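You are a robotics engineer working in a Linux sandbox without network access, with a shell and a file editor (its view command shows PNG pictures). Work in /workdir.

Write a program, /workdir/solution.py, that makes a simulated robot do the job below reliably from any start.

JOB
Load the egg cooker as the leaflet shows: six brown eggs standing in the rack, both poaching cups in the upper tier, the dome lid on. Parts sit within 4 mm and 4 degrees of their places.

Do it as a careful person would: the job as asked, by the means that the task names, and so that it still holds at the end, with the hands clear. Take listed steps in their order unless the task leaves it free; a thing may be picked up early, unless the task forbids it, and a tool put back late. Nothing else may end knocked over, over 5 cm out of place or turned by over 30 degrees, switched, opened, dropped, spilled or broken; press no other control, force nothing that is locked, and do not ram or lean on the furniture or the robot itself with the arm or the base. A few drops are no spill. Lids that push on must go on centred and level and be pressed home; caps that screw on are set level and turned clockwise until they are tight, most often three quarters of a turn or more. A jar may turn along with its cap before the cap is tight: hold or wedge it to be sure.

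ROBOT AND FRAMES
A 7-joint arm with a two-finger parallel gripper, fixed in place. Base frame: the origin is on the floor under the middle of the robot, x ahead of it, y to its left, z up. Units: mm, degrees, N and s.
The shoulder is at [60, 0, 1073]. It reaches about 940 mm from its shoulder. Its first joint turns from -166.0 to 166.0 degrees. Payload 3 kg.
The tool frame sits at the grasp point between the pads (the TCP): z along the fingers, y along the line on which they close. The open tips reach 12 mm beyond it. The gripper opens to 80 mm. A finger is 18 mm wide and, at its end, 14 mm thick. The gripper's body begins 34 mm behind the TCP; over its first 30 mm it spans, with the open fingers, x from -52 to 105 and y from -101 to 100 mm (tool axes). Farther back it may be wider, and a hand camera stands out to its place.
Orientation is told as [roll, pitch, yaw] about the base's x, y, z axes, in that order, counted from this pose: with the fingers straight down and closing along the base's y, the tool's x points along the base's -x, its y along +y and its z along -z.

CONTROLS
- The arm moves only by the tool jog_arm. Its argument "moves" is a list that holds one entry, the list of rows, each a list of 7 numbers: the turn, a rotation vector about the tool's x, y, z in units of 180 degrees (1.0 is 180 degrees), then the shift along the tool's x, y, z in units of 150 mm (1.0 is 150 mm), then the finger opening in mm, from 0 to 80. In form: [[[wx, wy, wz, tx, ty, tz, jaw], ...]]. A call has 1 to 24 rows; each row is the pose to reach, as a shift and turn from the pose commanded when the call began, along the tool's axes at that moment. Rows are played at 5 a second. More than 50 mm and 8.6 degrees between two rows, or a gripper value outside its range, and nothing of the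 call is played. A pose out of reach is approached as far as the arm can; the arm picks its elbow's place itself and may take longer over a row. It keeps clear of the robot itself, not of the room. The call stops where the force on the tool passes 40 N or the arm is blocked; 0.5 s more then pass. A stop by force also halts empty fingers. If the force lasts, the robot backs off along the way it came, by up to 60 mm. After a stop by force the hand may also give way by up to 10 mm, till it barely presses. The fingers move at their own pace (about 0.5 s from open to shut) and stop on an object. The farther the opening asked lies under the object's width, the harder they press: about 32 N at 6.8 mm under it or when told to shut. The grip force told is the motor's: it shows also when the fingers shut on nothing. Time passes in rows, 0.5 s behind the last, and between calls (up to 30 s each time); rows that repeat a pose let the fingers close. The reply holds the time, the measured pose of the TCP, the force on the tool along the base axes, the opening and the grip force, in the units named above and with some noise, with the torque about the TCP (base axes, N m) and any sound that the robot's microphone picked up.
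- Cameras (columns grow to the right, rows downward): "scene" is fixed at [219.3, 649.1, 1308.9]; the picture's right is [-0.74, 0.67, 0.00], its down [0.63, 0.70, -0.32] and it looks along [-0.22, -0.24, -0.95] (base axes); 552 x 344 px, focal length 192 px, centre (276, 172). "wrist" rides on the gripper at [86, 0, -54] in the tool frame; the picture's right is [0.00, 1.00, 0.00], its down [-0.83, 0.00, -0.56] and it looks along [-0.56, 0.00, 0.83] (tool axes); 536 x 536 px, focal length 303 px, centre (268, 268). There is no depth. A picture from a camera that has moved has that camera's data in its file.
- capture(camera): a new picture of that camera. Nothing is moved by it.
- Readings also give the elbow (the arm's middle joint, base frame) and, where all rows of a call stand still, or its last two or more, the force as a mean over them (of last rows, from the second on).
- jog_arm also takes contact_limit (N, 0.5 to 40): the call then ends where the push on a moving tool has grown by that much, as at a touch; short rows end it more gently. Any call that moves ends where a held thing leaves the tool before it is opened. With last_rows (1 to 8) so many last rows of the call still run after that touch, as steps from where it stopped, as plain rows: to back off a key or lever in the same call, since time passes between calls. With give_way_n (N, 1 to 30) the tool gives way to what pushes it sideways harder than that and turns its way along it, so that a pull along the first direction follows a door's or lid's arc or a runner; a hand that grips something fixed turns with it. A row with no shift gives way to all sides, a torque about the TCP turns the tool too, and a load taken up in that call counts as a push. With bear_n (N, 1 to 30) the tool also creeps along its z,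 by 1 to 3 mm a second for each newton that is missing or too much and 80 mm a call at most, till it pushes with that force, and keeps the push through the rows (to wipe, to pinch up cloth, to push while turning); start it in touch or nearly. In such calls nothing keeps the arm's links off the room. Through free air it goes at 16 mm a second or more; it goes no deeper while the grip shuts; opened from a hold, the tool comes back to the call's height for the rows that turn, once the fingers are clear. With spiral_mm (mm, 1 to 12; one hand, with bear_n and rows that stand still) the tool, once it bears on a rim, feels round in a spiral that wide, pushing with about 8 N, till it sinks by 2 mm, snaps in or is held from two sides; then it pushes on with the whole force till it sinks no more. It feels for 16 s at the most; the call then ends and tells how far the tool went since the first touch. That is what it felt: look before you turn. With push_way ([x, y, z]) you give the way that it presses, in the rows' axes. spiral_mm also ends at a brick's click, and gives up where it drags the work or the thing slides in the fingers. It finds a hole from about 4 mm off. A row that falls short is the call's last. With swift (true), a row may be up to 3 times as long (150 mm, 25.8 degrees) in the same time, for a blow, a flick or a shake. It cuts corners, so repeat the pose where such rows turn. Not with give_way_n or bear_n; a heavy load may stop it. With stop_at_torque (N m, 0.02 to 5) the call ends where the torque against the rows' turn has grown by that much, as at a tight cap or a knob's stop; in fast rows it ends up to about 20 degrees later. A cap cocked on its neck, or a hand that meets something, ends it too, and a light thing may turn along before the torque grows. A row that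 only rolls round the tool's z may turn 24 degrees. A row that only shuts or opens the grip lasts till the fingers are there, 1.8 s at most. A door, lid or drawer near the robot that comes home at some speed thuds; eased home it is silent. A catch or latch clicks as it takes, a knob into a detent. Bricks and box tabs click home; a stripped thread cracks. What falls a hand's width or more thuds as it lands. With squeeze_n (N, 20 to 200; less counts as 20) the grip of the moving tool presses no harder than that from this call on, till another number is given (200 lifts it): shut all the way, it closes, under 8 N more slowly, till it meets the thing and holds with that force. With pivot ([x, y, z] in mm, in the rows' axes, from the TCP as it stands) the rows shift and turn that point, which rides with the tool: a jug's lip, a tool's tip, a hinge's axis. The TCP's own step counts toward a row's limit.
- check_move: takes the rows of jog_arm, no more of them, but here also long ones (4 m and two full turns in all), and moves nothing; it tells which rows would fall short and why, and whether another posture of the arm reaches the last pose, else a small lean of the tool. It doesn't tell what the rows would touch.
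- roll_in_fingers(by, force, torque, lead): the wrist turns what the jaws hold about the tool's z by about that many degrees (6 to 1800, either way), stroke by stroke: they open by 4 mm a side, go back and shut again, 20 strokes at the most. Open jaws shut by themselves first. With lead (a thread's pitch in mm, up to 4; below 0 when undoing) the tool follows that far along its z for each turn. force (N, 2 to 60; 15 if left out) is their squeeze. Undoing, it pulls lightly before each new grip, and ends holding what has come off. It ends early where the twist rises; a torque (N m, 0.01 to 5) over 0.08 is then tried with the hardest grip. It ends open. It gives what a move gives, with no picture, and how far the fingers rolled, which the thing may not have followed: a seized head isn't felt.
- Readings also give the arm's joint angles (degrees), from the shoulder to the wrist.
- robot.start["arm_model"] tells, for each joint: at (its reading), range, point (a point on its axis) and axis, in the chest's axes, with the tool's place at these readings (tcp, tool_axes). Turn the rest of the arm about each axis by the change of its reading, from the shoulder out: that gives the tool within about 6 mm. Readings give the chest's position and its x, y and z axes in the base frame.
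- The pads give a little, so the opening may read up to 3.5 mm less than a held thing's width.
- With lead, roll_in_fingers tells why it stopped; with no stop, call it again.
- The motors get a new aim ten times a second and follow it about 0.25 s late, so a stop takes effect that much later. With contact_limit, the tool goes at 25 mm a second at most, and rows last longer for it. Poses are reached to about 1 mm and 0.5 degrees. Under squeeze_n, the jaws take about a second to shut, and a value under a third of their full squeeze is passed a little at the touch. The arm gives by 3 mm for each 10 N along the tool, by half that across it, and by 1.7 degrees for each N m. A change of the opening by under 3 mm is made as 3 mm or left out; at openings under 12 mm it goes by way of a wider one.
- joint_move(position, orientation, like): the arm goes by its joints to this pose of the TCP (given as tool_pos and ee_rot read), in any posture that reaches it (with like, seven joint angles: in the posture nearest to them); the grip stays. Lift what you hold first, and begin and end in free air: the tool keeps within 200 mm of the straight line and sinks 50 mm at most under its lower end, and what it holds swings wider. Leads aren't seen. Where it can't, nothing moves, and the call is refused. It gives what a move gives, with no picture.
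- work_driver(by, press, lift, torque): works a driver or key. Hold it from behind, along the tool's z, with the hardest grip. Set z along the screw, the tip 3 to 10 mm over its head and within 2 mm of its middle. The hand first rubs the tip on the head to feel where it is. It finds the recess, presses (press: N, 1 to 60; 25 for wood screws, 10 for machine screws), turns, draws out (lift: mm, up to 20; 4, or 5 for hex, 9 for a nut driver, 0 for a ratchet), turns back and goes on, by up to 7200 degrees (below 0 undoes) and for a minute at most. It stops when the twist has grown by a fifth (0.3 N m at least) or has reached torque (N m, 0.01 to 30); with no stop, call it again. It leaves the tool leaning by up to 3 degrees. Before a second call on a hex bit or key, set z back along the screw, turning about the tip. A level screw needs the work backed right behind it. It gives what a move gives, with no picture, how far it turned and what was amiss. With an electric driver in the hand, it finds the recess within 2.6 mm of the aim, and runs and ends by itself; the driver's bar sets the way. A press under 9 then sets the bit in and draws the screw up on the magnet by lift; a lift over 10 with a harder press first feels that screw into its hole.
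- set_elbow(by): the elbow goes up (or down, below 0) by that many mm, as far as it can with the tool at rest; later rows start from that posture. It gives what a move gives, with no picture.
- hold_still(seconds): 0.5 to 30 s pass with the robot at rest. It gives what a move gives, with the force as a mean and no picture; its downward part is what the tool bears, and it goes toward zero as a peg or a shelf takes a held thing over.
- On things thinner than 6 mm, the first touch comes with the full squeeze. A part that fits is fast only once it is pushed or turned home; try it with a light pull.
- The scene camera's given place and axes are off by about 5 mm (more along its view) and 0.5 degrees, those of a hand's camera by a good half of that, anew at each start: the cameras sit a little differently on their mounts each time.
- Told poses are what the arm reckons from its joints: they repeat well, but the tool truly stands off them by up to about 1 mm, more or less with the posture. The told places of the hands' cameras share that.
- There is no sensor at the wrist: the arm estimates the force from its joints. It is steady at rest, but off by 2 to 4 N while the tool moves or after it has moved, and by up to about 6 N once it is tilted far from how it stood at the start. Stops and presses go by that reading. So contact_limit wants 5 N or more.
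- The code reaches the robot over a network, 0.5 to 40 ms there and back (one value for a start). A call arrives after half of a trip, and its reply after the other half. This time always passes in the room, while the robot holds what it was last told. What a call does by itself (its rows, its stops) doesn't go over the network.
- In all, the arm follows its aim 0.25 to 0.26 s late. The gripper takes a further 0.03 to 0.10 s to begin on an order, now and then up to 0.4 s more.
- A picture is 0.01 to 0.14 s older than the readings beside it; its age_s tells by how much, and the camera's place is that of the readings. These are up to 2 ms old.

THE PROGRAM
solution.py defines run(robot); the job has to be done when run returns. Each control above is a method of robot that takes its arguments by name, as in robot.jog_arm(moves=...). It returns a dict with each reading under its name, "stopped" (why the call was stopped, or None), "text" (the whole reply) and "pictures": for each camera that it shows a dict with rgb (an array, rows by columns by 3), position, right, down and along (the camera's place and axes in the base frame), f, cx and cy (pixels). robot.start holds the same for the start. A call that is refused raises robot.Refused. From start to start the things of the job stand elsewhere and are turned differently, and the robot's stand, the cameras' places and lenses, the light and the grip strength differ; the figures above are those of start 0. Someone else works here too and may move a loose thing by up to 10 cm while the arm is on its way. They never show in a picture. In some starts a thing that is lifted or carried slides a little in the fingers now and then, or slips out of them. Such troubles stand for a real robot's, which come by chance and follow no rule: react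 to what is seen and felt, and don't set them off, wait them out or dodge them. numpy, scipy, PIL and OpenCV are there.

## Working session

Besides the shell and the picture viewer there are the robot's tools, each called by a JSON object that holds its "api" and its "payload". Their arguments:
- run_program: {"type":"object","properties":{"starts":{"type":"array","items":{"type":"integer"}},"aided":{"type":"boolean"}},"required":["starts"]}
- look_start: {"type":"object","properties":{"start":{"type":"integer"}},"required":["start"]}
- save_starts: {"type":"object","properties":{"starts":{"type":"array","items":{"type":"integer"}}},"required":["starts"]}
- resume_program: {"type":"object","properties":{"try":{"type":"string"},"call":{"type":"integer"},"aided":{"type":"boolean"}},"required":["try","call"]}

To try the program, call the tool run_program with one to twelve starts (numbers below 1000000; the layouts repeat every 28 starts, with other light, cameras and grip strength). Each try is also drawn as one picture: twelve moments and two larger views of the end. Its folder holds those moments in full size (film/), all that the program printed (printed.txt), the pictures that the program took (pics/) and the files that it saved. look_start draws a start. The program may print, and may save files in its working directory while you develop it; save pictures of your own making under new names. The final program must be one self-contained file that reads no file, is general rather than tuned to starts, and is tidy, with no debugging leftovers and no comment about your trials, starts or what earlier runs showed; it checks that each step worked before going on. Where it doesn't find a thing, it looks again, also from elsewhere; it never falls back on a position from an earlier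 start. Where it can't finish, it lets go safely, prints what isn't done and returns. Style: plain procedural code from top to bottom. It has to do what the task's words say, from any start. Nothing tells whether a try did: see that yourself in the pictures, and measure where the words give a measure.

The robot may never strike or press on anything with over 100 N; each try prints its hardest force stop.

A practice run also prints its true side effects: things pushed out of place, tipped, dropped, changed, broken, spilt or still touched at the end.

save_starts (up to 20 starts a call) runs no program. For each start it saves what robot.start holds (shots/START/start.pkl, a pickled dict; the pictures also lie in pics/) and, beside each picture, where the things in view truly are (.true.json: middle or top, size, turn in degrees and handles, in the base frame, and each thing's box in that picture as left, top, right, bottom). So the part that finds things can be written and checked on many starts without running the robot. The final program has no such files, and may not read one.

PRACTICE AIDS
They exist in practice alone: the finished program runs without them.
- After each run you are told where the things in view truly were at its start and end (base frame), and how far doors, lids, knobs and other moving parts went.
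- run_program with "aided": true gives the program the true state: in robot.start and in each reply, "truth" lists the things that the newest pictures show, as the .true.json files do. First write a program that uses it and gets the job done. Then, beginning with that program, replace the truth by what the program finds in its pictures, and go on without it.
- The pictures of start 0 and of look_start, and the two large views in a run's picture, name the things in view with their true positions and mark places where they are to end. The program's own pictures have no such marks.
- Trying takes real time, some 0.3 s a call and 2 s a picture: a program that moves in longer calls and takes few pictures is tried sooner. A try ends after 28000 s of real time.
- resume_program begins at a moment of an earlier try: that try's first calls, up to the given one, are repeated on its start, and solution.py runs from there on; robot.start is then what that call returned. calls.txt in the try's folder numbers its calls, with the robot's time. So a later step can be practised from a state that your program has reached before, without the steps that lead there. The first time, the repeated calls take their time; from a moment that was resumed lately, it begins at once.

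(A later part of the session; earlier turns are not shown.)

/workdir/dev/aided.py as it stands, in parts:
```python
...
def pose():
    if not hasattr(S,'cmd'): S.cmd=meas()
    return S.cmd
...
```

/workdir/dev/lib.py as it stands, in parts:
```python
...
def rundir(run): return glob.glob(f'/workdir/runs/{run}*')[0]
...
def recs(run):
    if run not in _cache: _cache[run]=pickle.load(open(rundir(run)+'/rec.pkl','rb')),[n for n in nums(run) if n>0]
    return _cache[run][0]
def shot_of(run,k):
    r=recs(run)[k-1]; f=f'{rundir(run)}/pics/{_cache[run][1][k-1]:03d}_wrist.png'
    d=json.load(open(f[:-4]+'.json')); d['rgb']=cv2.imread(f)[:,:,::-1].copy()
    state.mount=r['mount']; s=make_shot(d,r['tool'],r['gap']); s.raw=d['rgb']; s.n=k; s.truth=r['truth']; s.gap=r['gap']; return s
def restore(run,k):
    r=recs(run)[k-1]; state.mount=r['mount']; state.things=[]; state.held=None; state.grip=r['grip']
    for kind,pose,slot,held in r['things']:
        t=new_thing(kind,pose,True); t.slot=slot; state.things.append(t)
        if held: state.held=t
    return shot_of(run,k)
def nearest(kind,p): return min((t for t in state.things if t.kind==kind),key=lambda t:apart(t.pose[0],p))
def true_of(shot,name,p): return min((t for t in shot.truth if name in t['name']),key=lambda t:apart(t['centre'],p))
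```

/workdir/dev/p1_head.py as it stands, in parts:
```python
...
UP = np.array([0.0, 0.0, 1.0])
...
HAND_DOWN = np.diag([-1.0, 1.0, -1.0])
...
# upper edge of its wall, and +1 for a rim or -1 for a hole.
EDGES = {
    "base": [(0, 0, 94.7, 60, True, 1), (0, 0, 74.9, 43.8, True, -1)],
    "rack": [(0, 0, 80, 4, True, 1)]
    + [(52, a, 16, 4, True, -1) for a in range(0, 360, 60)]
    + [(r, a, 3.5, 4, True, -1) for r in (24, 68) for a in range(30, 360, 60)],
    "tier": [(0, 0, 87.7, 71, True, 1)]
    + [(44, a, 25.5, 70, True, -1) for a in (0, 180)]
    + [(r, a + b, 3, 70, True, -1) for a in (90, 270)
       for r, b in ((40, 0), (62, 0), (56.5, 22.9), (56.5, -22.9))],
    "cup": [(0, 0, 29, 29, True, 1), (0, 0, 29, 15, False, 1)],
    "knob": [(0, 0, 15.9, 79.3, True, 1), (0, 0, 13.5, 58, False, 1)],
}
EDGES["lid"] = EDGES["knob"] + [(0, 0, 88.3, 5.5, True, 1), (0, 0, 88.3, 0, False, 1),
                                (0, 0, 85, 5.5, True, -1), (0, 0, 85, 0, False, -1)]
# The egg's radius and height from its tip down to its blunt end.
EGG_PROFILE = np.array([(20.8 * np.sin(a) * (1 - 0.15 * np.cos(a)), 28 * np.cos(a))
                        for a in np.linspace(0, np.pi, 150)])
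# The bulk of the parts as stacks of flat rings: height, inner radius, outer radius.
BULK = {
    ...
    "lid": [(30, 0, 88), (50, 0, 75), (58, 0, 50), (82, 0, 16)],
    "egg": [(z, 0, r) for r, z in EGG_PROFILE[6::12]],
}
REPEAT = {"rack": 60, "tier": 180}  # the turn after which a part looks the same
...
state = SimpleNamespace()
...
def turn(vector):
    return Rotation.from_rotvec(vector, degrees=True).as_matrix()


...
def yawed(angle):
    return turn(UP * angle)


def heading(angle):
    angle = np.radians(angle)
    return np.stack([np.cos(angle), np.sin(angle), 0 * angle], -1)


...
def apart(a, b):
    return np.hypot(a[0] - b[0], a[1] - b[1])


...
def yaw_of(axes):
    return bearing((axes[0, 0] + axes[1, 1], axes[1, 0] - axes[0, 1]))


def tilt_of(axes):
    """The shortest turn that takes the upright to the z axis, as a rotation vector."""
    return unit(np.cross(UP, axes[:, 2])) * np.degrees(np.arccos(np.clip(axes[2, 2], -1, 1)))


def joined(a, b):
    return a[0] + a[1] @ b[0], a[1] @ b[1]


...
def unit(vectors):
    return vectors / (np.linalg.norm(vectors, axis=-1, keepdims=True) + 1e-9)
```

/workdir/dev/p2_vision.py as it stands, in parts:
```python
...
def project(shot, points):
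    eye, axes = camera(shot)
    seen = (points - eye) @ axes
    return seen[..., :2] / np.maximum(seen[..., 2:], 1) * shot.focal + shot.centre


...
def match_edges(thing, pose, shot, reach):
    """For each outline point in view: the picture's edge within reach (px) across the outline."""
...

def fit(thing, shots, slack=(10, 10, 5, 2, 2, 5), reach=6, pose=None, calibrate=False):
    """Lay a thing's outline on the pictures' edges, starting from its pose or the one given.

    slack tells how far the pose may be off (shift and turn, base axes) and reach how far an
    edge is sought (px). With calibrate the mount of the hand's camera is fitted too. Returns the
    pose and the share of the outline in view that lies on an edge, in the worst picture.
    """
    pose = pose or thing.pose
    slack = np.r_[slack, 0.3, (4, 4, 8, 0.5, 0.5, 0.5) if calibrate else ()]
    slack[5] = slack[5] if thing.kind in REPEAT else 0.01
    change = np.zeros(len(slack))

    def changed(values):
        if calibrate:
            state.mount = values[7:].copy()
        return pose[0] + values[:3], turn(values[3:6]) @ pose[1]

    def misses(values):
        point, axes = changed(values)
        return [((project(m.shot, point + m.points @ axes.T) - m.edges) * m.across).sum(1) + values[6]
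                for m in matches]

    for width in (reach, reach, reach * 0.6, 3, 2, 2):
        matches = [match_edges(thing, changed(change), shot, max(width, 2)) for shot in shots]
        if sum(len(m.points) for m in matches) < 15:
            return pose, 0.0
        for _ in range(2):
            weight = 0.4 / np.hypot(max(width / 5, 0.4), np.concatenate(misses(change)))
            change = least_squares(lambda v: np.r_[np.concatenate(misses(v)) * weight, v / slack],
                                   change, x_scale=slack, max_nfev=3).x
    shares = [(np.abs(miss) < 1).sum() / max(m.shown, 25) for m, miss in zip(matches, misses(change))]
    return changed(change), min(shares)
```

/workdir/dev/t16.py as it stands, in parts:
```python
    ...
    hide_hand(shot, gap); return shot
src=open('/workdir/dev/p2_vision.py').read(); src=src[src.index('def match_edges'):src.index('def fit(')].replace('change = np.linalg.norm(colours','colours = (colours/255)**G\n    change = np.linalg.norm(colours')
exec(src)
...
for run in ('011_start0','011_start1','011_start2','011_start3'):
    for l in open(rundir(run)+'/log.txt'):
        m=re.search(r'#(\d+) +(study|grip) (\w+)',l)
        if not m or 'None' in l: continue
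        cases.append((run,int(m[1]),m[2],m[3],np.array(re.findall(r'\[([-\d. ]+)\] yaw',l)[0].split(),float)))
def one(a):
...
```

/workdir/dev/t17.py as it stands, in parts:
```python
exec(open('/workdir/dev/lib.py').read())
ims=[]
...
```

View /workdir/dev/m.png

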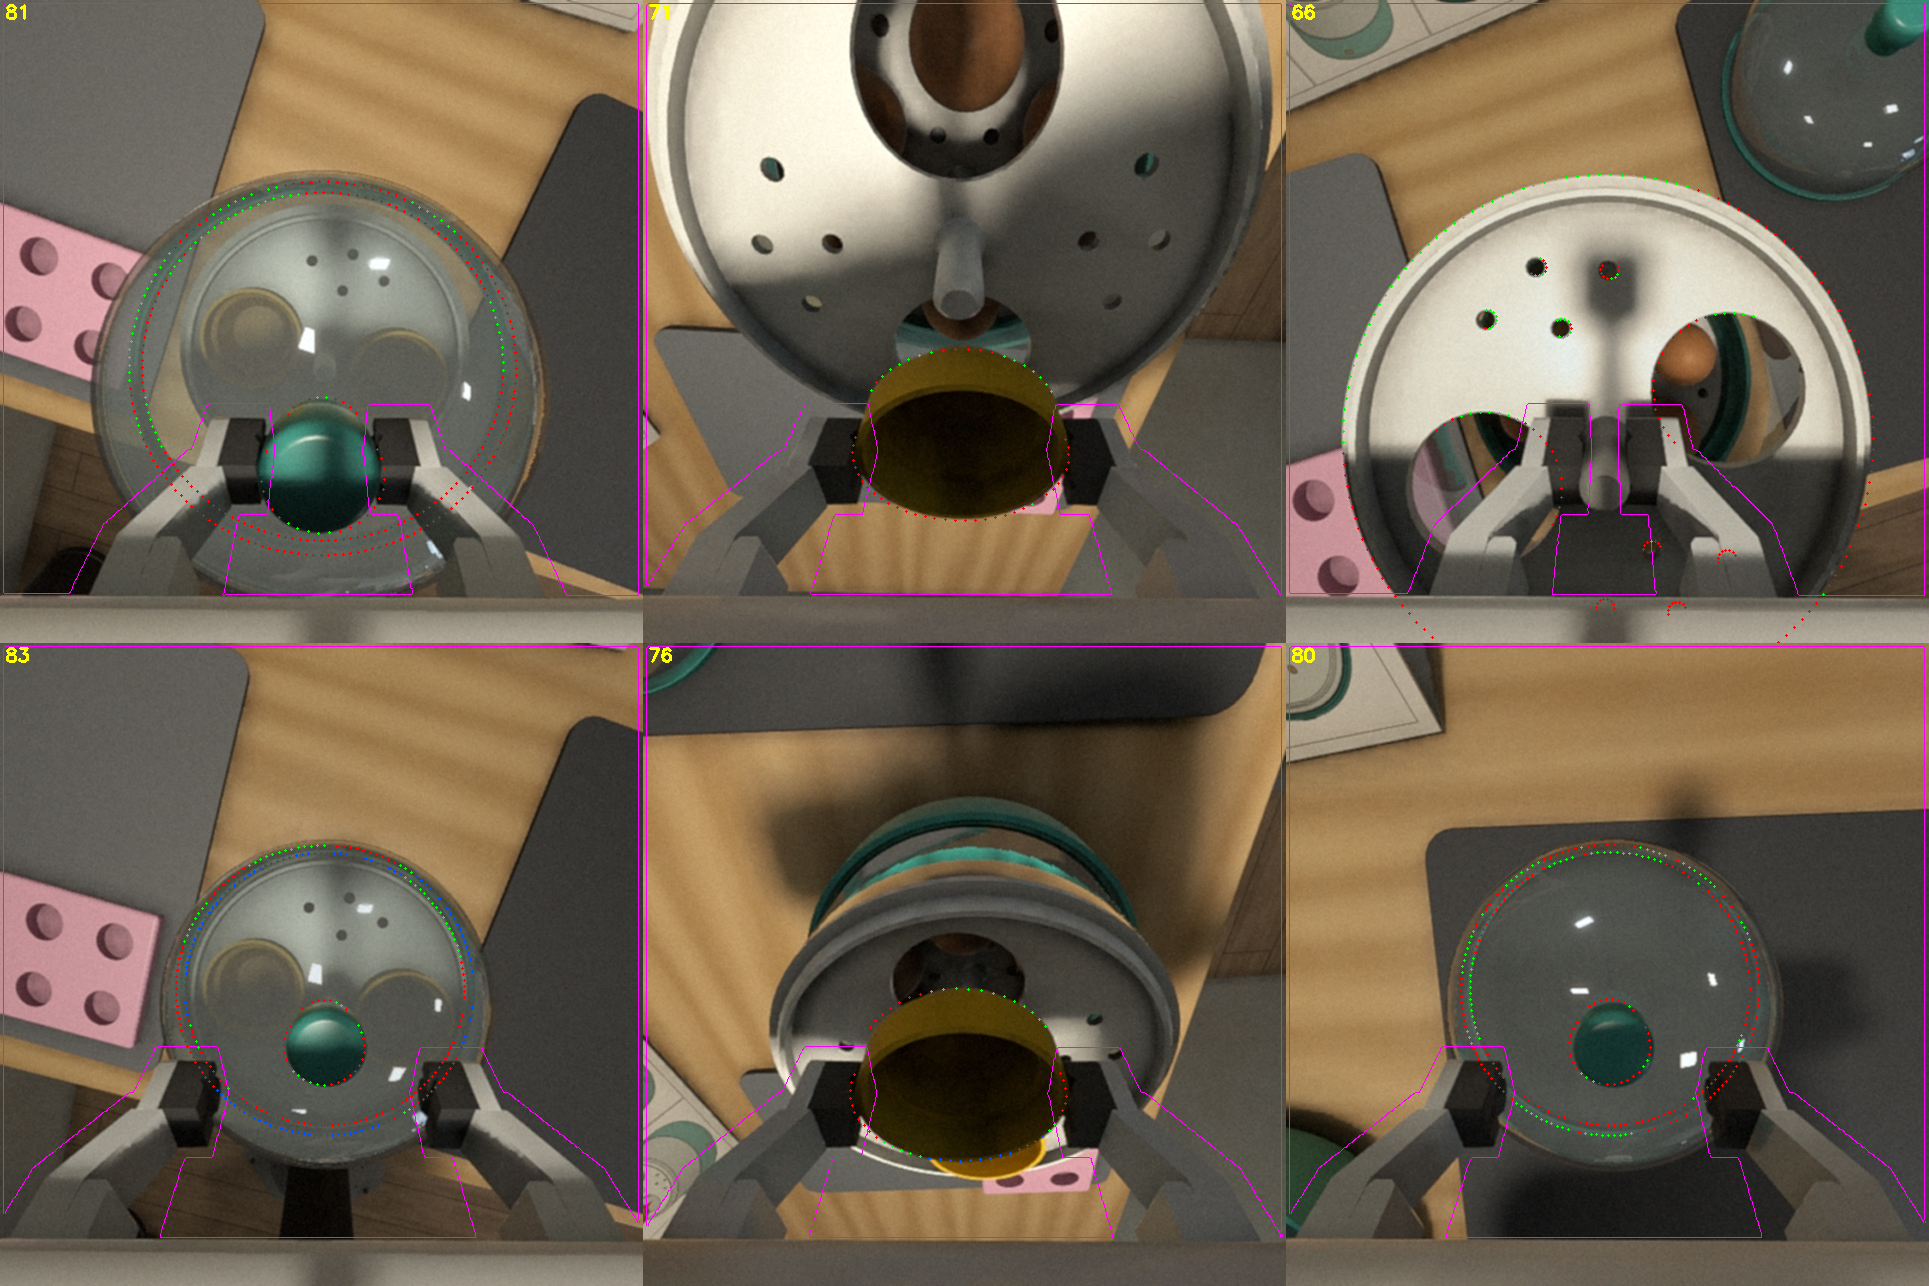

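```bash
cd /workdir && cat > dev/t18.py <<'EOF'
exec(open('/workdir/dev/lib.py').read())
import sys
kind=sys.argv[1]; MID={"base": 30, "rack": 25.5, "egg": 0, "tier": 53.5, "cup": 14.5, "lid": 41}
EDGES[kind]=[list(e) for e in EDGES[kind]]
groups={}
for i,e in enumerate(EDGES[kind]): groups.setdefault(tuple(e[2:]),[]).append(i)
groups=list(groups.values())
data=[]
for run in sys.argv[2:]:
    for l in open(rundir(run)+'/log.txt'):
        m=re.search(r'#(\d+) +(study|grip) '+kind,l)
        if not m or 'None' in l: continue
        k=int(m[1]); p=np.array(re.findall(r'\[([-\d. ]+)\] yaw',l)[0].split(),float); what=m[2]
        s=restore(run,k); shots=[s] if what=='grip' else [shot_of(run,k-1),s]
        th=state.held if what=='grip' else nearest(kind,p)
        t=true_of(s,kind,p); ax=joined(s.tool,state.grip)[1] if what=='grip' else th.pose[1]
        true=np.array(t['centre'])-(0,0,MID[kind]-(0.5 if MID[kind]%1 and what=='study' else 0))
        data.append(dict(run=run,k=k,what=what,shots=shots,th=th,things=state.things,held=state.held,grip=state.grip,mount=state.mount,pose=(p,yawed(yaw_of(ax))),true=true,t=t))
def use(d): state.things,state.held,state.grip,state.mount=d['things'],d['held'],d['grip'],d['mount']
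def report():
    for d in data:
        use(d); d['pose'],sh=fit(d['th'],d['shots'],(3,3,3,3,3,3),6,d['pose'])
        print(d['run'][-1],d['k'],d['what'],(d['pose'][0]-d['true']).round(1),np.degrees(d['pose'][1][:2,2]).round(1),d['t']['tilt'],'%.2f'%sh)
report()
G=len(groups)
for it in range(4):
    JJ=np.eye(2*G)*10/np.tile([1,1.5],G)**2; Jr=np.zeros(2*G)
    for d in data:
        use(d); ms=[match_edges(d['th'],d['pose'],s,2.5) for s in d['shots']]; info=[]
        for m in ms:
            E=np.array(EDGES[kind],float); c=E[:,:1]*heading(E[:,1]); dv=m.points[:,None]-c; dd=np.hypot(np.linalg.norm(dv[...,:2],axis=-1)-E[:,2],dv[...,2]-E[:,3]); e=dd.argmin(1)
            info.append((np.array([next(g for g in range(G) if i in groups[g]) for i in e],int),unit(dv[np.arange(len(e)),e]*(1,1,0))))
        def res(v):
            pt=d['pose'][0]+v[:3]; ax=turn(v[3:6])@d['pose'][1]; q=v[6:].reshape(-1,2)
            return np.concatenate([((project(m.shot,pt+(m.points+q[g,:1]*rad+q[g,1:]*UP)@ax.T)-m.edges)*m.across).sum(1) for m,(g,rad) in zip(ms,info)])
        n=6+2*G; r0=res(np.zeros(n)); J=np.array([(res(np.eye(n)[i]*.05)-r0)/.05 for i in range(n)]).T
        w=1/(0.4**2+r0**2); H=J.T@(J*w[:,None]); g=J.T@(w*r0)
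        pw=10/np.array([.5,.5,.5,.4,.4,3])**2; H[:6,:6]+=np.diag(pw); g[:6]+=pw*np.r_[d['pose'][0]-d['true'],tilt_of(d['pose'][1])[:2],0]
        S=H[6:,:6]@np.linalg.inv(H[:6,:6]); JJ+=H[6:,6:]-S@H[:6,6:]; Jr+=g[6:]-S@g[:6]; d['H'],d['g']=H,g
    dq=-np.linalg.solve(JJ,Jr)
    for d in data:
        v=-np.linalg.solve(d['H'][:6,:6],d['g'][:6]+d['H'][:6,6:]@dq); d['pose']=d['pose'][0]+v[:3],turn(v[3:])@d['pose'][1]
    for g,(a,b) in zip(groups,dq.reshape(-1,2)):
        for i in g: EDGES[kind][i][2]+=a; EDGES[kind][i][3]+=b
    print([np.round(EDGES[kind][g[0]][2:4],2).tolist() for g in groups])
report()
EOF
export OMP_NUM_THREADS=1 OPENBLAS_NUM_THREADS=1; R="011_start0 011_start1 011_start2"; (python dev/t18.py cup $R > /tmp/a; python dev/t18.py rack $R 011_start3 > /tmp/c) & python dev/t18.py lid $R > /tmp/b; python dev/t18.py tier $R > /tmp/d; wait; cat /tmp/a /tmp/b /tmp/c /tmp/d
```

```text
0 64 study [0.1 0.3 0.4] [0.3 0.5] 0 1.00
0 65 grip [-1.2  1.  -0.7] [ 0.  -0.6] 1 0.90
0 67 study [-0.1  0.2  0.2] [-0.  -0.3] 0 0.96
0 69 study [-0.1 -0.4  0.3] [0.6 0.5] 0 1.00
0 70 grip [-1.3  1.4 -1.3] [ 0.8 -1.2] 1 0.82
0 72 study [ 0.3 -0.5  0.7] [-0.4  1.1] 0 0.91
1 70 study [-0.1 -0.3  0.1] [0.5 0.8] 0 1.00
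1 71 grip [-1.   0.8 -0.6] [ 0.6 -0.5] 1 0.90
1 73 study [-0.2  0.6 -0.2] [-0.1 -0.4] 0 0.86
1 75 study [-0.6 -0.1 -0.2] [0.8 0.6] 0 0.98
1 76 grip [-0.4  1.2 -2.3] [ 0.4 -1.3] 1 0.89
1 78 study [-0.1 -0.1 -0.2] [-1.   0.1] 0 0.96
2 63 study [ 0.  -0.9  0.1] [0.6 0.6] 0 1.00
2 64 grip [ 0.2  0.6 -0.9] [-0.7 -1.2] 1 0.85
2 66 study [ 0.6 -0.5  0.5] [ 0.  -0.8] 0 0.92
2 68 study [-0.1 -0.7 -0. ] [0.5 0.5] 0 1.00
2 69 grip [ 0.6  0.1 -0.7] [ 1.3 -0.7] 1 0.59
2 71 study [ 1.7 -0.6  0.2] [-1.5  0.7] 0 0.89
[[29.09, 28.7], [28.8, 14.77]]
[[29.13, 28.65], [28.72, 14.66]]
[[29.15, 28.62], [28.67, 14.57]]
[[29.16, 28.6], [28.65, 14.53]]
0 64 study [0.2 0.4 0.4] [-0.1  0. ] 0 1.00
0 65 grip [-1.   0.7 -0.4] [ 0.3 -1. ] 1 0.88
0 67 study [-0.3  0.4  0.1] [ 0.6 -0.9] 0 0.94
0 69 study [-0.  -0.2  0.3] [0.5 0. ] 0 1.00
0 70 grip [-0.8  1.  -0.7] [ 1.  -1.1] 1 0.74
0 72 study [ 0.2 -0.3  0.6] [-0.3  0.4] 0 0.95
1 70 study [ 0.  -0.1  0. ] [0.1 0.4] 0 1.00
1 71 grip [-0.8  0.6 -0.2] [ 1.  -0.8] 1 0.95
1 73 study [-0.4  0.8 -0.3] [ 0.4 -0.6] 0 0.90
1 75 study [-0.5  0.1 -0.3] [ 0.5 -0.2] 0 0.98
1 76 grip [ 0.1  0.4 -1.5] [ 0.  -0.7] 1 0.89
1 78 study [-0.2 -0.1 -0.2] [-0.6 -0.2] 0 0.96
2 63 study [ 0.1 -0.7  0.1] [0.5 0. ] 0 1.00
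2 64 grip [ 0.4  0.3 -0.4] [-0.7 -1.3] 1 0.82
2 66 study [ 0.5 -0.3  0.4] [ 0.1 -1.5] 0 0.94
2 68 study [ 0.1 -0.6 -0. ] [0.1 0. ] 0 1.00
2 69 grip [ 0.3  0.2 -0.5] [ 0.2 -1. ] 1 0.89
2 71 study [ 1.5 -0.6  0.2] [-0.9  0.3] 0 0.98
0 74 study [0.1 0.1 0.2] [ 0.1 -0. ] 0 0.60
0 75 grip [-0.  -0.5 -2.5] [-0.5 -0.8] 0 0.77
0 77 study [-0.9 -0.4  0.1] [0.3 0.3] 0 0.58
1 80 study [-0.5 -0.4  0.1] [0.4 0.3] 0 0.60
1 81 grip [ 0.3 -0.6 -2.5] [-0.2 -0.5] 0 0.65
1 83 study [-0.4 -0.1 -0.7] [ 0.4 -0.1] 0 0.38
2 73 study [ 0.8 -0.5  0.1] [ 0.1 -0.1] 0 0.55
2 74 grip [ 1.  -1.6 -2.1] [-0.9 -0.4] 1 0.70
2 76 study [ 0.8  0.  -0.5] [ 0.2 -0.1] 0 0.48
[[15.7, 78.69], [13.54, 57.68], [88.44, 4.06], [88.3, 0.0], [84.52, 5.48], [84.96, -0.6]]
[[15.64, 78.68], [13.53, 57.88], [88.52, 3.67], [88.3, 0.0], [84.22, 5.53], [84.92, -0.51]]
[[15.63, 78.69], [13.53, 58.05], [88.56, 3.47], [88.3, 0.0], [84.05, 5.14], [84.88, -0.37]]
[[15.62, 78.71], [13.52, 58.12], [88.58, 3.36], [88.3, 0.0], [83.99, 4.46], [84.83, -0.22]]
0 74 study [0.2 0.1 1.5] [ 0.2 -0.1] 0 0.78
0 75 grip [ 0.1 -0.4 -1.5] [-0.4 -0.7] 0 0.73
0 77 study [-0.8 -0.4  1. ] [0.3 0.3] 0 0.65
1 80 study [-0.4 -0.1  1. ] [ 0.4 -0. ] 0 0.78
1 81 grip [ 0.4 -0.5 -1.6] [-0.2 -0.5] 0 0.64
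1 83 study [-0.3 -0.1  0.3] [ 0.4 -0.1] 0 0.48
2 73 study [ 0.7 -0.5  1.1] [ 0.2 -0.2] 0 0.72
2 74 grip [ 1.  -1.5 -1.3] [-1.  -0.5] 1 0.63
2 76 study [0.7 0.1 0.2] [ 0.3 -0.3] 0 0.51
0 12 study [0.1 0.1 0.5] [ 0.2 -0.2] 0 0.98
0 13 grip [-0.3  0.  -0.5] [-0.1  0.2] 0 0.87
0 15 study [-0.3  0.2  0.5] [-0.  -0.1] 0 0.76
1 12 study [ 0.3  0.  -0. ] [ 0.1 -0.2] 0 0.99
1 13 grip [-0.3 -0.1 -0.3] [-0.  -0.1] 0 0.88
1 15 study [0.3 0.2 0.1] [-0.  -0.3] 0 0.73
2 11 study [ 1.5 -0.6  0. ] [ 0.1 -0.2] 0 0.98
2 12 grip [ 1.1 -0.9  0. ] [-0.   0.1] 0 0.87
2 14 study [ 0.5  0.  -0. ] [ 0.1 -0.3] 0 0.77
3 12 study [0.2 0.  0.1] [ 0.2 -0.3] 0 0.98
3 13 grip [-0.3  0.5  0.3] [-0.1 -0.1] 0 0.85
3 15 study [-0.   0.7  0.4] [ 0. -0.] 0 0.75
[[79.91, 3.95], [16.21, 3.68], [3.65, 3.9]]
[[79.9, 3.94], [16.26, 3.7], [3.7, 3.88]]
[[79.89, 3.95], [16.28, 3.72], [3.71, 3.88]]
[[79.88, 3.95], [16.29, 3.73], [3.72, 3.88]]
0 12 study [0.  0.1 0.4] [ 0.  -0.1] 0 0.98
0 13 grip [-0.3 -0.  -0.6] [-0.1  0.2] 0 0.86
0 15 study [-0.4  0.2  0.4] [-0.1  0.1] 0 0.76
1 12 study [ 0.2  0.  -0.1] [-0.  -0.1] 0 0.99
1 13 grip [-0.3 -0.1 -0.3] [-0.  -0.1] 0 0.87
1 15 study [ 0.2  0.3 -0. ] [-0.1 -0.1] 0 0.73
2 11 study [ 1.4 -0.6 -0.1] [-0.1 -0.1] 0 0.98
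2 12 grip [ 1.1 -1.   0. ] [-0.   0.1] 0 0.88
2 14 study [ 0.5  0.  -0.2] [ 0.  -0.1] 0 0.76
3 12 study [0.2 0.1 0. ] [ 0.  -0.1] 0 0.98
3 13 grip [-0.3  0.5  0.3] [-0.1 -0. ] 0 0.84
3 15 study [-0.1  0.7  0.3] [-0.1  0.1] 0 0.75
0 59 study [-0.1  0.9 -0.3] [-0.1 -0.2] 0 0.94
0 60 grip [ 1.3  1.1 -0.3] [-0.7 -0.3] 0 0.91
0 62 study [-0.1  0.2 -0.3] [ 0.3 -0.2] 0 0.88
1 65 study [ 0.5  0.  -0.9] [-0.  -0.2] 0 0.94
1 66 grip [ 0.5 -0.  -1.6] [-0.3 -0.1] 0 0.87
1 68 study [ 0.5 -0.5 -0.5] [ 0.2 -0. ] 0 0.81
2 58 study [ 0.9  0.1 -0.6] [-0.1 -0.3] 0 0.93
2 59 grip [ 1.3 -0.8 -0.6] [-0.4  0.1] 0 0.85
2 61 study [ 0.7 -0.  -0.6] [ 0.1 -0.2] 0 0.78
[[87.82, 70.1], [25.64, 69.7], [3.08, 69.57]]
[[87.86, 69.99], [25.67, 69.74], [3.11, 69.62]]
[[87.89, 69.95], [25.69, 69.77], [3.13, 69.65]]
[[87.9, 69.92], [25.7, 69.78], [3.13, 69.65]]
0 59 study [-0.3  0.8  0.2] [-0.  -0.2] 0 0.97
0 60 grip [1.1 1.  0.4] [-0.6 -0.2] 0 0.90
0 62 study [-0.2  0.2  0.3] [ 0.3 -0.3] 0 0.86
1 65 study [ 0.4 -0.  -0.3] [-0. -0.] 0 0.94
1 66 grip [ 0.4 -0.1 -1. ] [-0.3  0. ] 0 0.89
1 68 study [ 0.5 -0.5  0. ] [0.1 0. ] 0 0.80
2 58 study [ 0.8  0.  -0.1] [-0.1 -0.3] 0 0.93
2 59 grip [ 1.1 -0.9  0.1] [-0.3  0.1] 0 0.86
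2 61 study [ 0.6 -0.1 -0.1] [ 0.  -0.2] 0 0.78
```

```bash
cd /workdir && python - <<'EOF'
s=open('dev/p1_head.py').read()
a=s.index('EDGES = {'); b=s.index('# The bulk of the parts')
s=s[:a]+'''EDGES = {
    "base": [(0, 0, 94.7, 60, True, 1), (0, 0, 74.9, 43.8, True, -1)],
    "rack": [(0, 0, 79.9, 4, True, 1)]
    + [(52, a, 16.2, 3.8, True, -1) for a in range(0, 360, 60)]
    + [(r, a, 3.7, 3.9, True, -1) for r in (24, 68) for a in range(30, 360, 60)],
    "tier": [(0, 0, 87.9, 70, True, 1)]
    + [(44, a, 25.7, 69.8, True, -1) for a in (0, 180)]
    + [(r, a + b, 3.1, 69.7, True, -1) for a in (90, 270)
       for r, b in ((40, 0), (62, 0), (56.5, 22.9), (56.5, -22.9))],
    "cup": [(0, 0, 29.1, 28.6, True, 1), (0, 0, 28.7, 14.5, False, 1)],
    "knob": [(0, 0, 15.6, 78.7, True, 1), (0, 0, 13.5, 58, False, 1)],
}
EDGES["lid"] = EDGES["knob"] + [(0, 0, 88.5, 3.6, True, 1), (0, 0, 88.3, 0, False, 1),
                                (0, 0, 84, 4.6, True, -1), (0, 0, 84.8, 0, False, -1)]
# The egg's radius and height from its tip down to its blunt end.
EGG_PROFILE = np.array([(20.7 * np.sin(a) * (1 - 0.135 * np.cos(a)), 28.2 * np.cos(a))
                        for a in np.linspace(0, np.pi, 300)])
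'''+s[b:]
s=s.replace('EGG_PROFILE[6::12]','EGG_PROFILE[12::24]')
open('dev/p1_head.py','w').write(s)
s=open('dev/p2_vision.py').read()
a=s.index('def fit(')
s=s[:a]+'''def fit(thing, shots, slack=(10, 10, 5, 2, 2, 5), reach=6, pose=None, calibrate=False):
    """Lay a thing's outline on the pictures' edges, starting from its pose or the one given.

    slack tells how far the pose may be off (shift and turn, base axes) and reach how far an
    edge is sought (px). Each picture may shift a little by itself; with calibrate the mount of
    the hand's camera is fitted instead. Returns the pose and the share of the outline in view
    that lies on an edge, in the worst picture.
    """
    pose = pose or thing.pose
    slack = np.r_[slack, 0.3, (4, 4, 8, 0.5, 0.5, 0.5) if calibrate else [SHIFT] * 2 * len(shots)]
    slack[5] = slack[5] if thing.kind in REPEAT else 0.01
    change = np.zeros(len(slack))

    def changed(values):
        if calibrate:
            state.mount = values[7:].copy()
        return pose[0] + values[:3], turn(values[3:6]) @ pose[1]

    def misses(values):
        point, axes = changed(values)
        shifts = [0] * len(shots) if calibrate else values[7:].reshape(-1, 2)
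        return [((project(m.shot, point + m.points @ axes.T) + shift - m.edges) * m.across).sum(1)
                + values[6] for m, shift in zip(matches, shifts)]

    for width in (reach, reach, reach * 0.6, 3, 2, 2):
        matches = [match_edges(thing, changed(change), shot, max(width, 2)) for shot in shots]
        if sum(len(m.points) for m in matches) < 15:
            return pose, 0.0
        for _ in range(2):
            weight = 0.4 / np.hypot(max(width / 5, 0.4), np.concatenate(misses(change)))
            change = least_squares(lambda v: np.r_[np.concatenate(misses(v)) * weight, v / slack],
                                   change, x_scale=slack, max_nfev=3).x
    shares = [(np.abs(miss) < 1).sum() / max(m.shown, 25) for m, miss in zip(matches, misses(change))]
    return changed(change), min(shares)


'''
open('dev/p2_vision.py','w').write(s)
EOF
cat > dev/t19.py <<'EOF'
exec(open('/workdir/dev/lib.py').read())
from multiprocessing import Pool
cases=[]
for run in ('011_start0','011_start1','011_start2','011_start3'):
    for l in open(rundir(run)+'/log.txt'):
        m=re.search(r'#(\d+) +(study) (egg|cup)',l)
        if not m or 'None' in l: continue
        cases.append((run,int(m[1]),m[3]+('seat' if 'MISFIT' in l else 'loose'),m[3],np.array(re.findall(r'\[([-\d. ]+)\] yaw',l)[0].split(),float)))
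def one(a):
    global SHIFT
    SHIFT,(run,k,what,kind,p)=a
    s=restore(run,k); shots=[shot_of(run,k-1),s]
    th=nearest(kind,p)
    pose,sh=fit(th,shots,(8,8,8,4,4,1),6,(p,th.pose[1]))
    t=true_of(s,{'egg':'brown'}.get(kind,kind),p)
    e=np.linalg.norm(tilt_of(pose[1]))-t['tilt']
    return what,e,e*e,sh,np.linalg.norm((pose[0]-t['centre'])[:2])**2
with Pool(2) as pool:
  for SH in (0.001,0.1,0.3,1):
    out=pool.map(one,[(SH,c) for c in cases])
    print(SH,*['\n   %s %s'%(k,np.mean([o[1:] for o in out if o[0]==k],0).round(3)) for k in sorted({o[0] for o in out})])
    print(np.array([o[1] for o in out if o[0]=='eggseat']).round(1))
EOF
export OMP_NUM_THREADS=1 OPENBLAS_NUM_THREADS=1; time python dev/t19.py
```

```text
0.001 
   cuploose [0.457 0.247 1.    0.251] 
   cupseat [0.998 1.075 0.952 0.744] 
   eggloose [0.09  0.226 0.962 0.475] 
   eggseat [-0.123  1.488  0.926  0.641]
[ 1.5 -0.7 -1.7 -0.1 -0.1  0.9 -1.9  0.1  1.8  0.2  0.6 -1.   1.1 -1.   1.3 -2.2  1.8 -2.1 -0.1 -0.9  1.6 -1.6 -0.9 -0.  -1.7  1.7 -0.  -0.4  0.7 -0.5]
0.1 
   cuploose [0.447 0.236 1.    0.249] 
   cupseat [0.995 1.075 0.952 0.74 ] 
   eggloose [0.103 0.219 0.962 0.472] 
   eggseat [-0.129  1.481  0.928  0.639]
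[ 1.5 -0.7 -1.7 -0.1 -0.2  0.9 -1.9  0.1  1.9  0.2  0.6 -0.9  1.1 -1.   1.2 -2.3  1.7 -2.1 -0.2 -0.9  1.6 -1.6 -0.9 -0.  -1.7  1.7 -0.  -0.4  0.8 -0.5]
0.3 
   cuploose [0.404 0.203 1.    0.249] 
   cupseat [0.99  1.084 0.949 0.742] 
   eggloose [0.141 0.206 0.966 0.467] 
   eggseat [-0.138  1.528  0.924  0.637]
[ 1.7 -0.8 -1.6 -0.1  0.   0.8 -1.9  0.1  1.9  0.4  0.6 -0.6  1.1 -1.1  1.2 -2.3  1.8 -2.1 -0.6 -0.8  1.6 -1.8 -1.4 -0.  -1.6  1.5  0.2 -0.4  0.7 -0.5]
1 
   cuploose [0.385 0.182 1.    0.215] 
   cupseat [1.102 1.724 0.944 0.649] 
   eggloose [0.243 0.217 0.964 0.508] 
   eggseat [-0.136  1.516  0.928  0.626]
[ 1.9 -0.8 -1.5 -0.1  0.1  0.8 -1.7  0.1  1.7  0.6  0.7 -0.3  1.5 -1.   1.1 -2.2  1.6 -2.1 -1.2 -0.7  1.7 -1.9 -1.4  0.  -1.7  0.8  0.2 -0.6  0.8 -0.6]
real	0m33.287s
user	1m1.027s
sys	0m1.816s
```

```bash
cd /workdir && cat > dev/t20.py <<'EOF'
exec(open('/workdir/dev/lib.py').read())
from multiprocessing import Pool
SHIFT=0.001
cases=[]
for run in ('011_start0','011_start1','011_start2','011_start3'):
    for l in open(rundir(run)+'/log.txt'):
        m=re.search(r'#(\d+) +(study) (egg) (\d+)',l)
        if not m or 'None' in l: continue
        cases.append((run,int(m[1]),int('MISFIT' in l),int(m[4]),np.array(re.findall(r'\[([-\d. ]+)\] yaw',l)[0].split(),float)))
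def one(a):
    run,k,what,slot,p=a
    s=restore(run,k); shots=[shot_of(run,k-1),s]
    th=nearest('egg',p)
    pose,sh=fit(th,shots,(8,8,8,4,4,1),6,(p,th.pose[1]))
    t=true_of(s,'brown',p)
    return [int(run[-1]),k,what,slot,*np.degrees(pose[1][:2,2]),t['tilt'],t['yaw'],yaw_of(s.tool[1]@HAND_DOWN)]
with Pool(2) as pool: out=np.array(pool.map(one,cases))
print(out[out[:,2]==1].round(1)); print(out[out[:,2]==0][:8].round(1))
def res(d,o):
    a=np.radians(o[:,7]); return np.hypot(o[:,4]-(d[0]*np.cos(a)-d[1]*np.sin(a)),o[:,5]-(d[0]*np.sin(a)+d[1]*np.cos(a)))-o[:,6]
for d0 in ((2,0),(0,2),(-2,0),(0,-2)):
    for o in (out[out[:,2]==1],out):
        r=least_squares(res,d0,args=(o,)); print(r.x.round(2),np.sqrt((r.fun**2).mean()).round(2),end='   ')
    print()
EOF
export OMP_NUM_THREADS=1 OPENBLAS_NUM_THREADS=1; time python dev/t20.py
```

```text
[[   0.    20.     1.     0.     2.3   -1.     1.  -124.    20.1]
 [   0.    23.     1.     0.    -0.5   -1.2    2.  -127.    19.9]
 [   0.    28.     1.    60.     0.2    0.2    2.   -73.    94.9]
 [   0.    33.     1.   120.     0.3    0.8    1.   -76.   155. ]
 [   0.    38.     1.   180.    -0.5   -0.7    1.  -139.    35. ]
 [   0.    43.     1.   240.     1.1   -1.6    1.  -158.    94.9]
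 [   0.    46.     1.   240.     0.5    0.9    3.  -160.    95.1]
 [   0.    51.     1.   300.     0.3   -3.     3.    29.    25.2]
 [   0.    54.     1.   300.     1.4    1.2    0.    29.  -155. ]
 [   1.    20.     1.     0.     1.2    0.1    1.  -122.  -165. ]
 [   1.    25.     1.    60.     1.6    0.3    1.   -74.    95. ]
 [   1.    30.     1.   120.    -8.9  -11.9   16.   -70.   -20.1]
 [   1.    33.     1.   120.    -2.3    3.4    3.   107.   154.8]
 [   1.    36.     1.   120.    -0.2   -1.     2.   107.   160. ]
 [   1.    41.     1.   180.    -1.4   -1.8    1.  -139.    35.1]
 [   1.    44.     1.   180.     0.8   -0.2    3.  -139.    34.8]
 [   1.    49.     1.   240.     1.4   -2.4    1.  -157.    95.1]
 [   1.    52.     1.   240.     1.6    1.     4.  -157.    94.9]
 [   1.    57.     1.   300.    -2.9   -7.3    8.    23.    20. ]
 [   1.    60.     1.   300.    -0.1   -0.1    1.    26.    24.8]
 [   2.    19.     1.     0.     2.4   -1.1    1.  -119.    20. ]
 [   2.    22.     1.     0.    -1.3    0.5    3.  -115.    25. ]
 [   2.    27.     1.    60.     0.2   -1.1    2.   -69.   100. ]
 [   2.    32.     1.   120.    -0.2    2.     2.   -68.   160. ]
 [   2.    37.     1.   180.    -0.7    1.1    3.  -133.    40. ]
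 [   2.    42.     1.   240.    -0.7   -4.7    3.  -157.    95. ]
 [   2.    45.     1.   240.     1.9   -0.5    2.  -150.   100.1]
 [   2.    50.     1.   300.    -3.1   -4.6    6.    24.    74.8]
 [   2.    53.     1.   300.     1.7   -0.3    1.   -21.    30. ]
 [   3.    20.     1.     0.     1.     1.1    2.   152.  -165.2]]
[[   0.    17.     0.     0.     0.4    1.1    2.   -41.   100.1]
 [   0.    25.     0.    60.     1.4    1.5    2.   -41.   124.9]
 [   0.    30.     0.   120.     0.9    2.1    2.   -41.  -170.1]
 [   0.    35.     0.   180.     0.8    2.     2.   -40.   129.9]
 [   0.    40.     0.   240.     1.2    1.6    2.   -41.  -150.1]
 [   0.    48.     0.   300.     2.1    1.4    2.   -41.   134.7]
 [   1.    17.     0.     0.     0.7    1.6    2.   -47.    95. ]
 [   1.    22.     0.    60.     1.5    1.5    2.   -47.   125.2]]
[0.65 1.28] 0.76   [0.95 1.05] 0.68   
[0.65 1.28] 0.76   [0.95 1.05] 0.68   
[0.65 1.28] 0.76   [0.95 1.05] 0.68   
[0.65 1.28] 0.76   [0.95 1.05] 0.68   
real	0m9.563s
user	0m16.385s
sys	0m0.609s
```

```bash
cd /workdir && cat > dev/t21.py <<'EOF'
exec(open('/workdir/dev/lib.py').read())
from multiprocessing import Pool
SHIFT=1
def one(run):
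    R=recs(run); out=[]
    print(run,'start tilts',[[t['tilt'] for t in R[k]['truth'] if 'brown' in t['name']] for k in (0,1,10)])
    last=max(r['n'] for r in R if not any(t[0]=='tier' and (t[3] or t[2] is not None) for t in r['things']) and apart(r['tool'][0],r['things'][0][1][0])<90)
    restore(run,last); seated=[t for t in state.things if t.kind=='egg' and t.slot is not None]; things=state.things
    for th in seated:
        shots=[];tt=[]
        for r in R[:last]:
            e=[t for t in r['things'] if t[0]=='egg' and t[2]==th.slot]
            if any(t[3] and t[0]=='egg' and apart(r['tool'][0],th.pose[0])<10 for t in r['things']): shots=[];tt=[]
            if e and apart(r['tool'][0],things[0].pose[0])<90 and not any(t[3] for t in r['things']):
                s=shot_of(run,r['n']); m=match_edges(th,th.pose,s,3)
                if len(m.points)>60: shots.append(s); tt.append(true_of(s,'brown',th.pose[0]))
        if len(shots)<2: continue
        a=fit(th,shots,(3,3,3,4,4,1),4); h=[fit(th,shots[i::2],(3,3,3,4,4,1),4) for i in (0,1)]
        h+=[fit(th,x,(3,3,3,4,4,1),4) for x in (shots[:len(shots)//2],shots[len(shots)//2:])]
        print(run[-1],th.slot,len(shots),np.degrees(a[0][1][:2,2]).round(1),'halves',*[np.degrees(x[0][1][:2,2]).round(1) for x in h],'true',[t['tilt'] for t in tt],tt[-1]['yaw'],flush=True)
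        out.append([*np.degrees(a[0][1][:2,2]),np.mean([t['tilt'] for t in tt]),tt[-1]['yaw'],len(shots)])
    return out
with Pool(2) as pool: o=np.array(sum(pool.map(one,['011_start0','011_start1','011_start2']),[]))
def res(d,o):
    a=np.radians(o[:,3]); return np.hypot(o[:,0]-(d[0]*np.cos(a)-d[1]*np.sin(a)),o[:,1]-(d[0]*np.sin(a)+d[1]*np.cos(a)))-o[:,2]
print(np.sqrt((res([0,0],o)**2).mean()))
for d0 in ((2,0),(0,2),(-2,0),(0,-2)):
    r=least_squares(res,d0,args=(o,)); print(r.x.round(2),np.sqrt((r.fun**2).mean()).round(2))
EOF
export OMP_NUM_THREADS=1 OPENBLAS_NUM_THREADS=1; time python dev/t21.py
```

```text
011_start0 start tilts [[2, 2, 2, 2, 2, 2], [2, 2, 2, 2, 2, 2], [2, 2, 2, 2, 2, 2]]
011_start2 start tilts [[2, 2, 2, 2, 2, 2], [2, 2, 2, 2, 2, 2], [2, 2, 2, 2, 2, 2]]
011_start1 start tilts [[2, 2, 2, 2, 2, 2], [2, 2, 2, 2, 2, 2], [2, 2, 2, 2, 2, 2]]multiprocessing.pool.RemoteTraceback: 
"""
Traceback (most recent call last):
  File "/workdir/dev/t21.py", line 7, in one
    last=max(r['n'] for r in R if not any(t[0]=='tier' and (t[3] or t[2] is not None) for t in r['things']) and apart(r['tool'][0],r['things'][0][1][0])<90)
  File "/workdir/dev/t21.py", line 7, in <genexpr>
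    last=max(r['n'] for r in R if not any(t[0]=='tier' and (t[3] or t[2] is not None) for t in r['things']) and apart(r['tool'][0],r['things'][0][1][0])<90)
                                                                                                                                   ~~~~~~~~~~~^^^
IndexError: list index out of range
"""

The above exception was the direct cause of the following exception:

Traceback (most recent call last):
  File "/workdir/dev/t21.py", line 23, in <module>
    with Pool(2) as pool: o=np.array(sum(pool.map(one,['011_start0','011_start1','011_start2']),[]))
                                         ~~~~~~~~^^^^^^^^^^^^^^^^^^^^^^^^^^^^^^^^^^^^^^^^^^^^^^
IndexError: list index out of range

real	0m1.053s
user	0m0.873s
sys	0m0.158s
```

```bash
cd /workdir && sed -i "s/last=max(r\['n'\] for r in R if/last=max(r['n'] for r in R[5:] if/; s/for r in R\[:last\]:/for r in R[5:last]:/" dev/t21.py; export OMP_NUM_THREADS=1 OPENBLAS_NUM_THREADS=1; time python dev/t21.py
```

```text
011_start0 start tilts [[2, 2, 2, 2, 2, 2], [2, 2, 2, 2, 2, 2], [2, 2, 2, 2, 2, 2]]
0 240 6 [0.7 2. ] halves [1.2 1.5] [0.5 2.1] [0.6 1.6] [1.3 1.9] true [3, 3, 3, 3, 3, 3] -160.0
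0 120 8 [0.1 1.5] halves [-0.   1.6] [0.4 1.5] [0.1 1.4] [0.3 1.3] true [1, 1, 1, 1, 1, 1, 1, 1] -77.0
011_start1 start tilts [[2, 2, 2, 2, 2, 2], [2, 2, 2, 2, 2, 2], [2, 2, 2, 2, 2, 2]]
1 0 18 [1.  0.9] halves [0.8 0.9] [1.3 1. ] [0.8 0.5] [1. 2.] true [1, 1, 1, 1, 1, 1, 1, 1, 1, 1, 1, 1, 2, 2, 2, 2, 2, 2] -123.0
0 0 12 [-0.   0.6] halves [-0.4  0.4] [0.2 0.7] [-0.3 -0. ] [-0.   1.5] true [2, 2, 2, 2, 2, 2, 1, 1, 1, 1, 1, 1] -127.0
0 300 2 [1.2 1. ] halves [1.9 0.8] [0.3 0.7] [1.9 0.8] [0.3 0.7] true [0, 0] 29.0
1 240 6 [1.3 2. ] halves [1.7 1.3] [1.8 2.5] [1.5 1.3] [2.8 2.3] true [4, 4, 4, 4, 4, 4] -157.0
1 120 8 [-0.5 -0.6] halves [-0.5 -0.8] [-0.1 -0.9] [-1.1 -0.3] [ 0.1 -2. ] true [2, 2, 2, 2, 2, 2, 2, 2] 105.0
0 60 11 [0.1 2.9] halves [0.1 2.2] [0.2 3.3] [-0.1  2.2] [0.4 3.4] true [2, 2, 2, 2, 2, 2, 2, 3, 3, 3, 3] -73.0
0 180 7 [ 0.8 -0.2] halves [-0.3  0.2] [ 1.  -0.2] [-0.3 -0.4] [ 1.2 -0.4] true [1, 1, 1, 1, 1, 1, 1] -138.0
011_start2 start tilts [[2, 2, 2, 2, 2, 2], [2, 2, 2, 2, 2, 2], [2, 2, 2, 2, 2, 2]]
2 240 6 [1.4 0.9] halves [ 2.4 -0.7] [1.1 1.3] [ 1.9 -0.4] [1.1 1.3] true [2, 2, 2, 2, 3, 3] -150.0
1 60 17 [1.3 1.5] halves [1.4 1.6] [1.5 0.5] [1.3 2.4] [1.4 1. ] true [1, 1, 1, 1, 1, 1, 1, 1, 1, 1, 1, 1, 1, 1, 1, 1, 1] -75.0
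2 0 11 [-0.9  1.6] halves [-0.8  1.1] [-1.  2.] [-1.4  1.6] [-0.6  2.5] true [3, 3, 3, 3, 2, 2, 2, 2, 2, 2, 2] -115.0
1 180 8 [ 2.2 -0.5] halves [0.3 0.5] [ 3.  -0.9] [1.7 0.4] [ 2.7 -1.5] true [3, 3, 3, 1, 1, 1, 1, 1] -138.0
2 300 2 [ 1.9 -0.4] halves [1.7 0.2] [-0.3  0. ] [1.7 0.2] [-0.3  0. ] true [1, 1] -21.0
1 300 2 [ 0.4 -0.1] halves [1.7 1.3] [-1.  -0.5] [1.7 1.3] [-1.  -0.5] true [1, 1] 26.0
2 120 7 [-0.9  2.4] halves [-0.8  2.6] [-1.1  2. ] [-0.5  2.1] [-1.   2.7] true [2, 2, 3, 3, 3, 3, 3] -68.0
2 180 8 [0.9 1.6] halves [0.5 1.5] [1.3 1.7] [0.1 2. ] [1.6 0.9] true [3, 3, 3, 2, 2, 2, 2, 2] -132.0
2 60 12 [-0.6  2.2] halves [-0.5  1.1] [-0.7  2.8] [-0.9  1.5] [-0.3  2.4] true [2, 2, 2, 2, 2, 2, 2, 2, 2, 2, 2, 2] -70.0
0.8235347045741709
[0.36 0.76] 0.61
[0.36 0.76] 0.61
[0.36 0.76] 0.61
[0.36 0.76] 0.61
real	0m42.905s
user	1m12.237s
sys	0m0.552s
```

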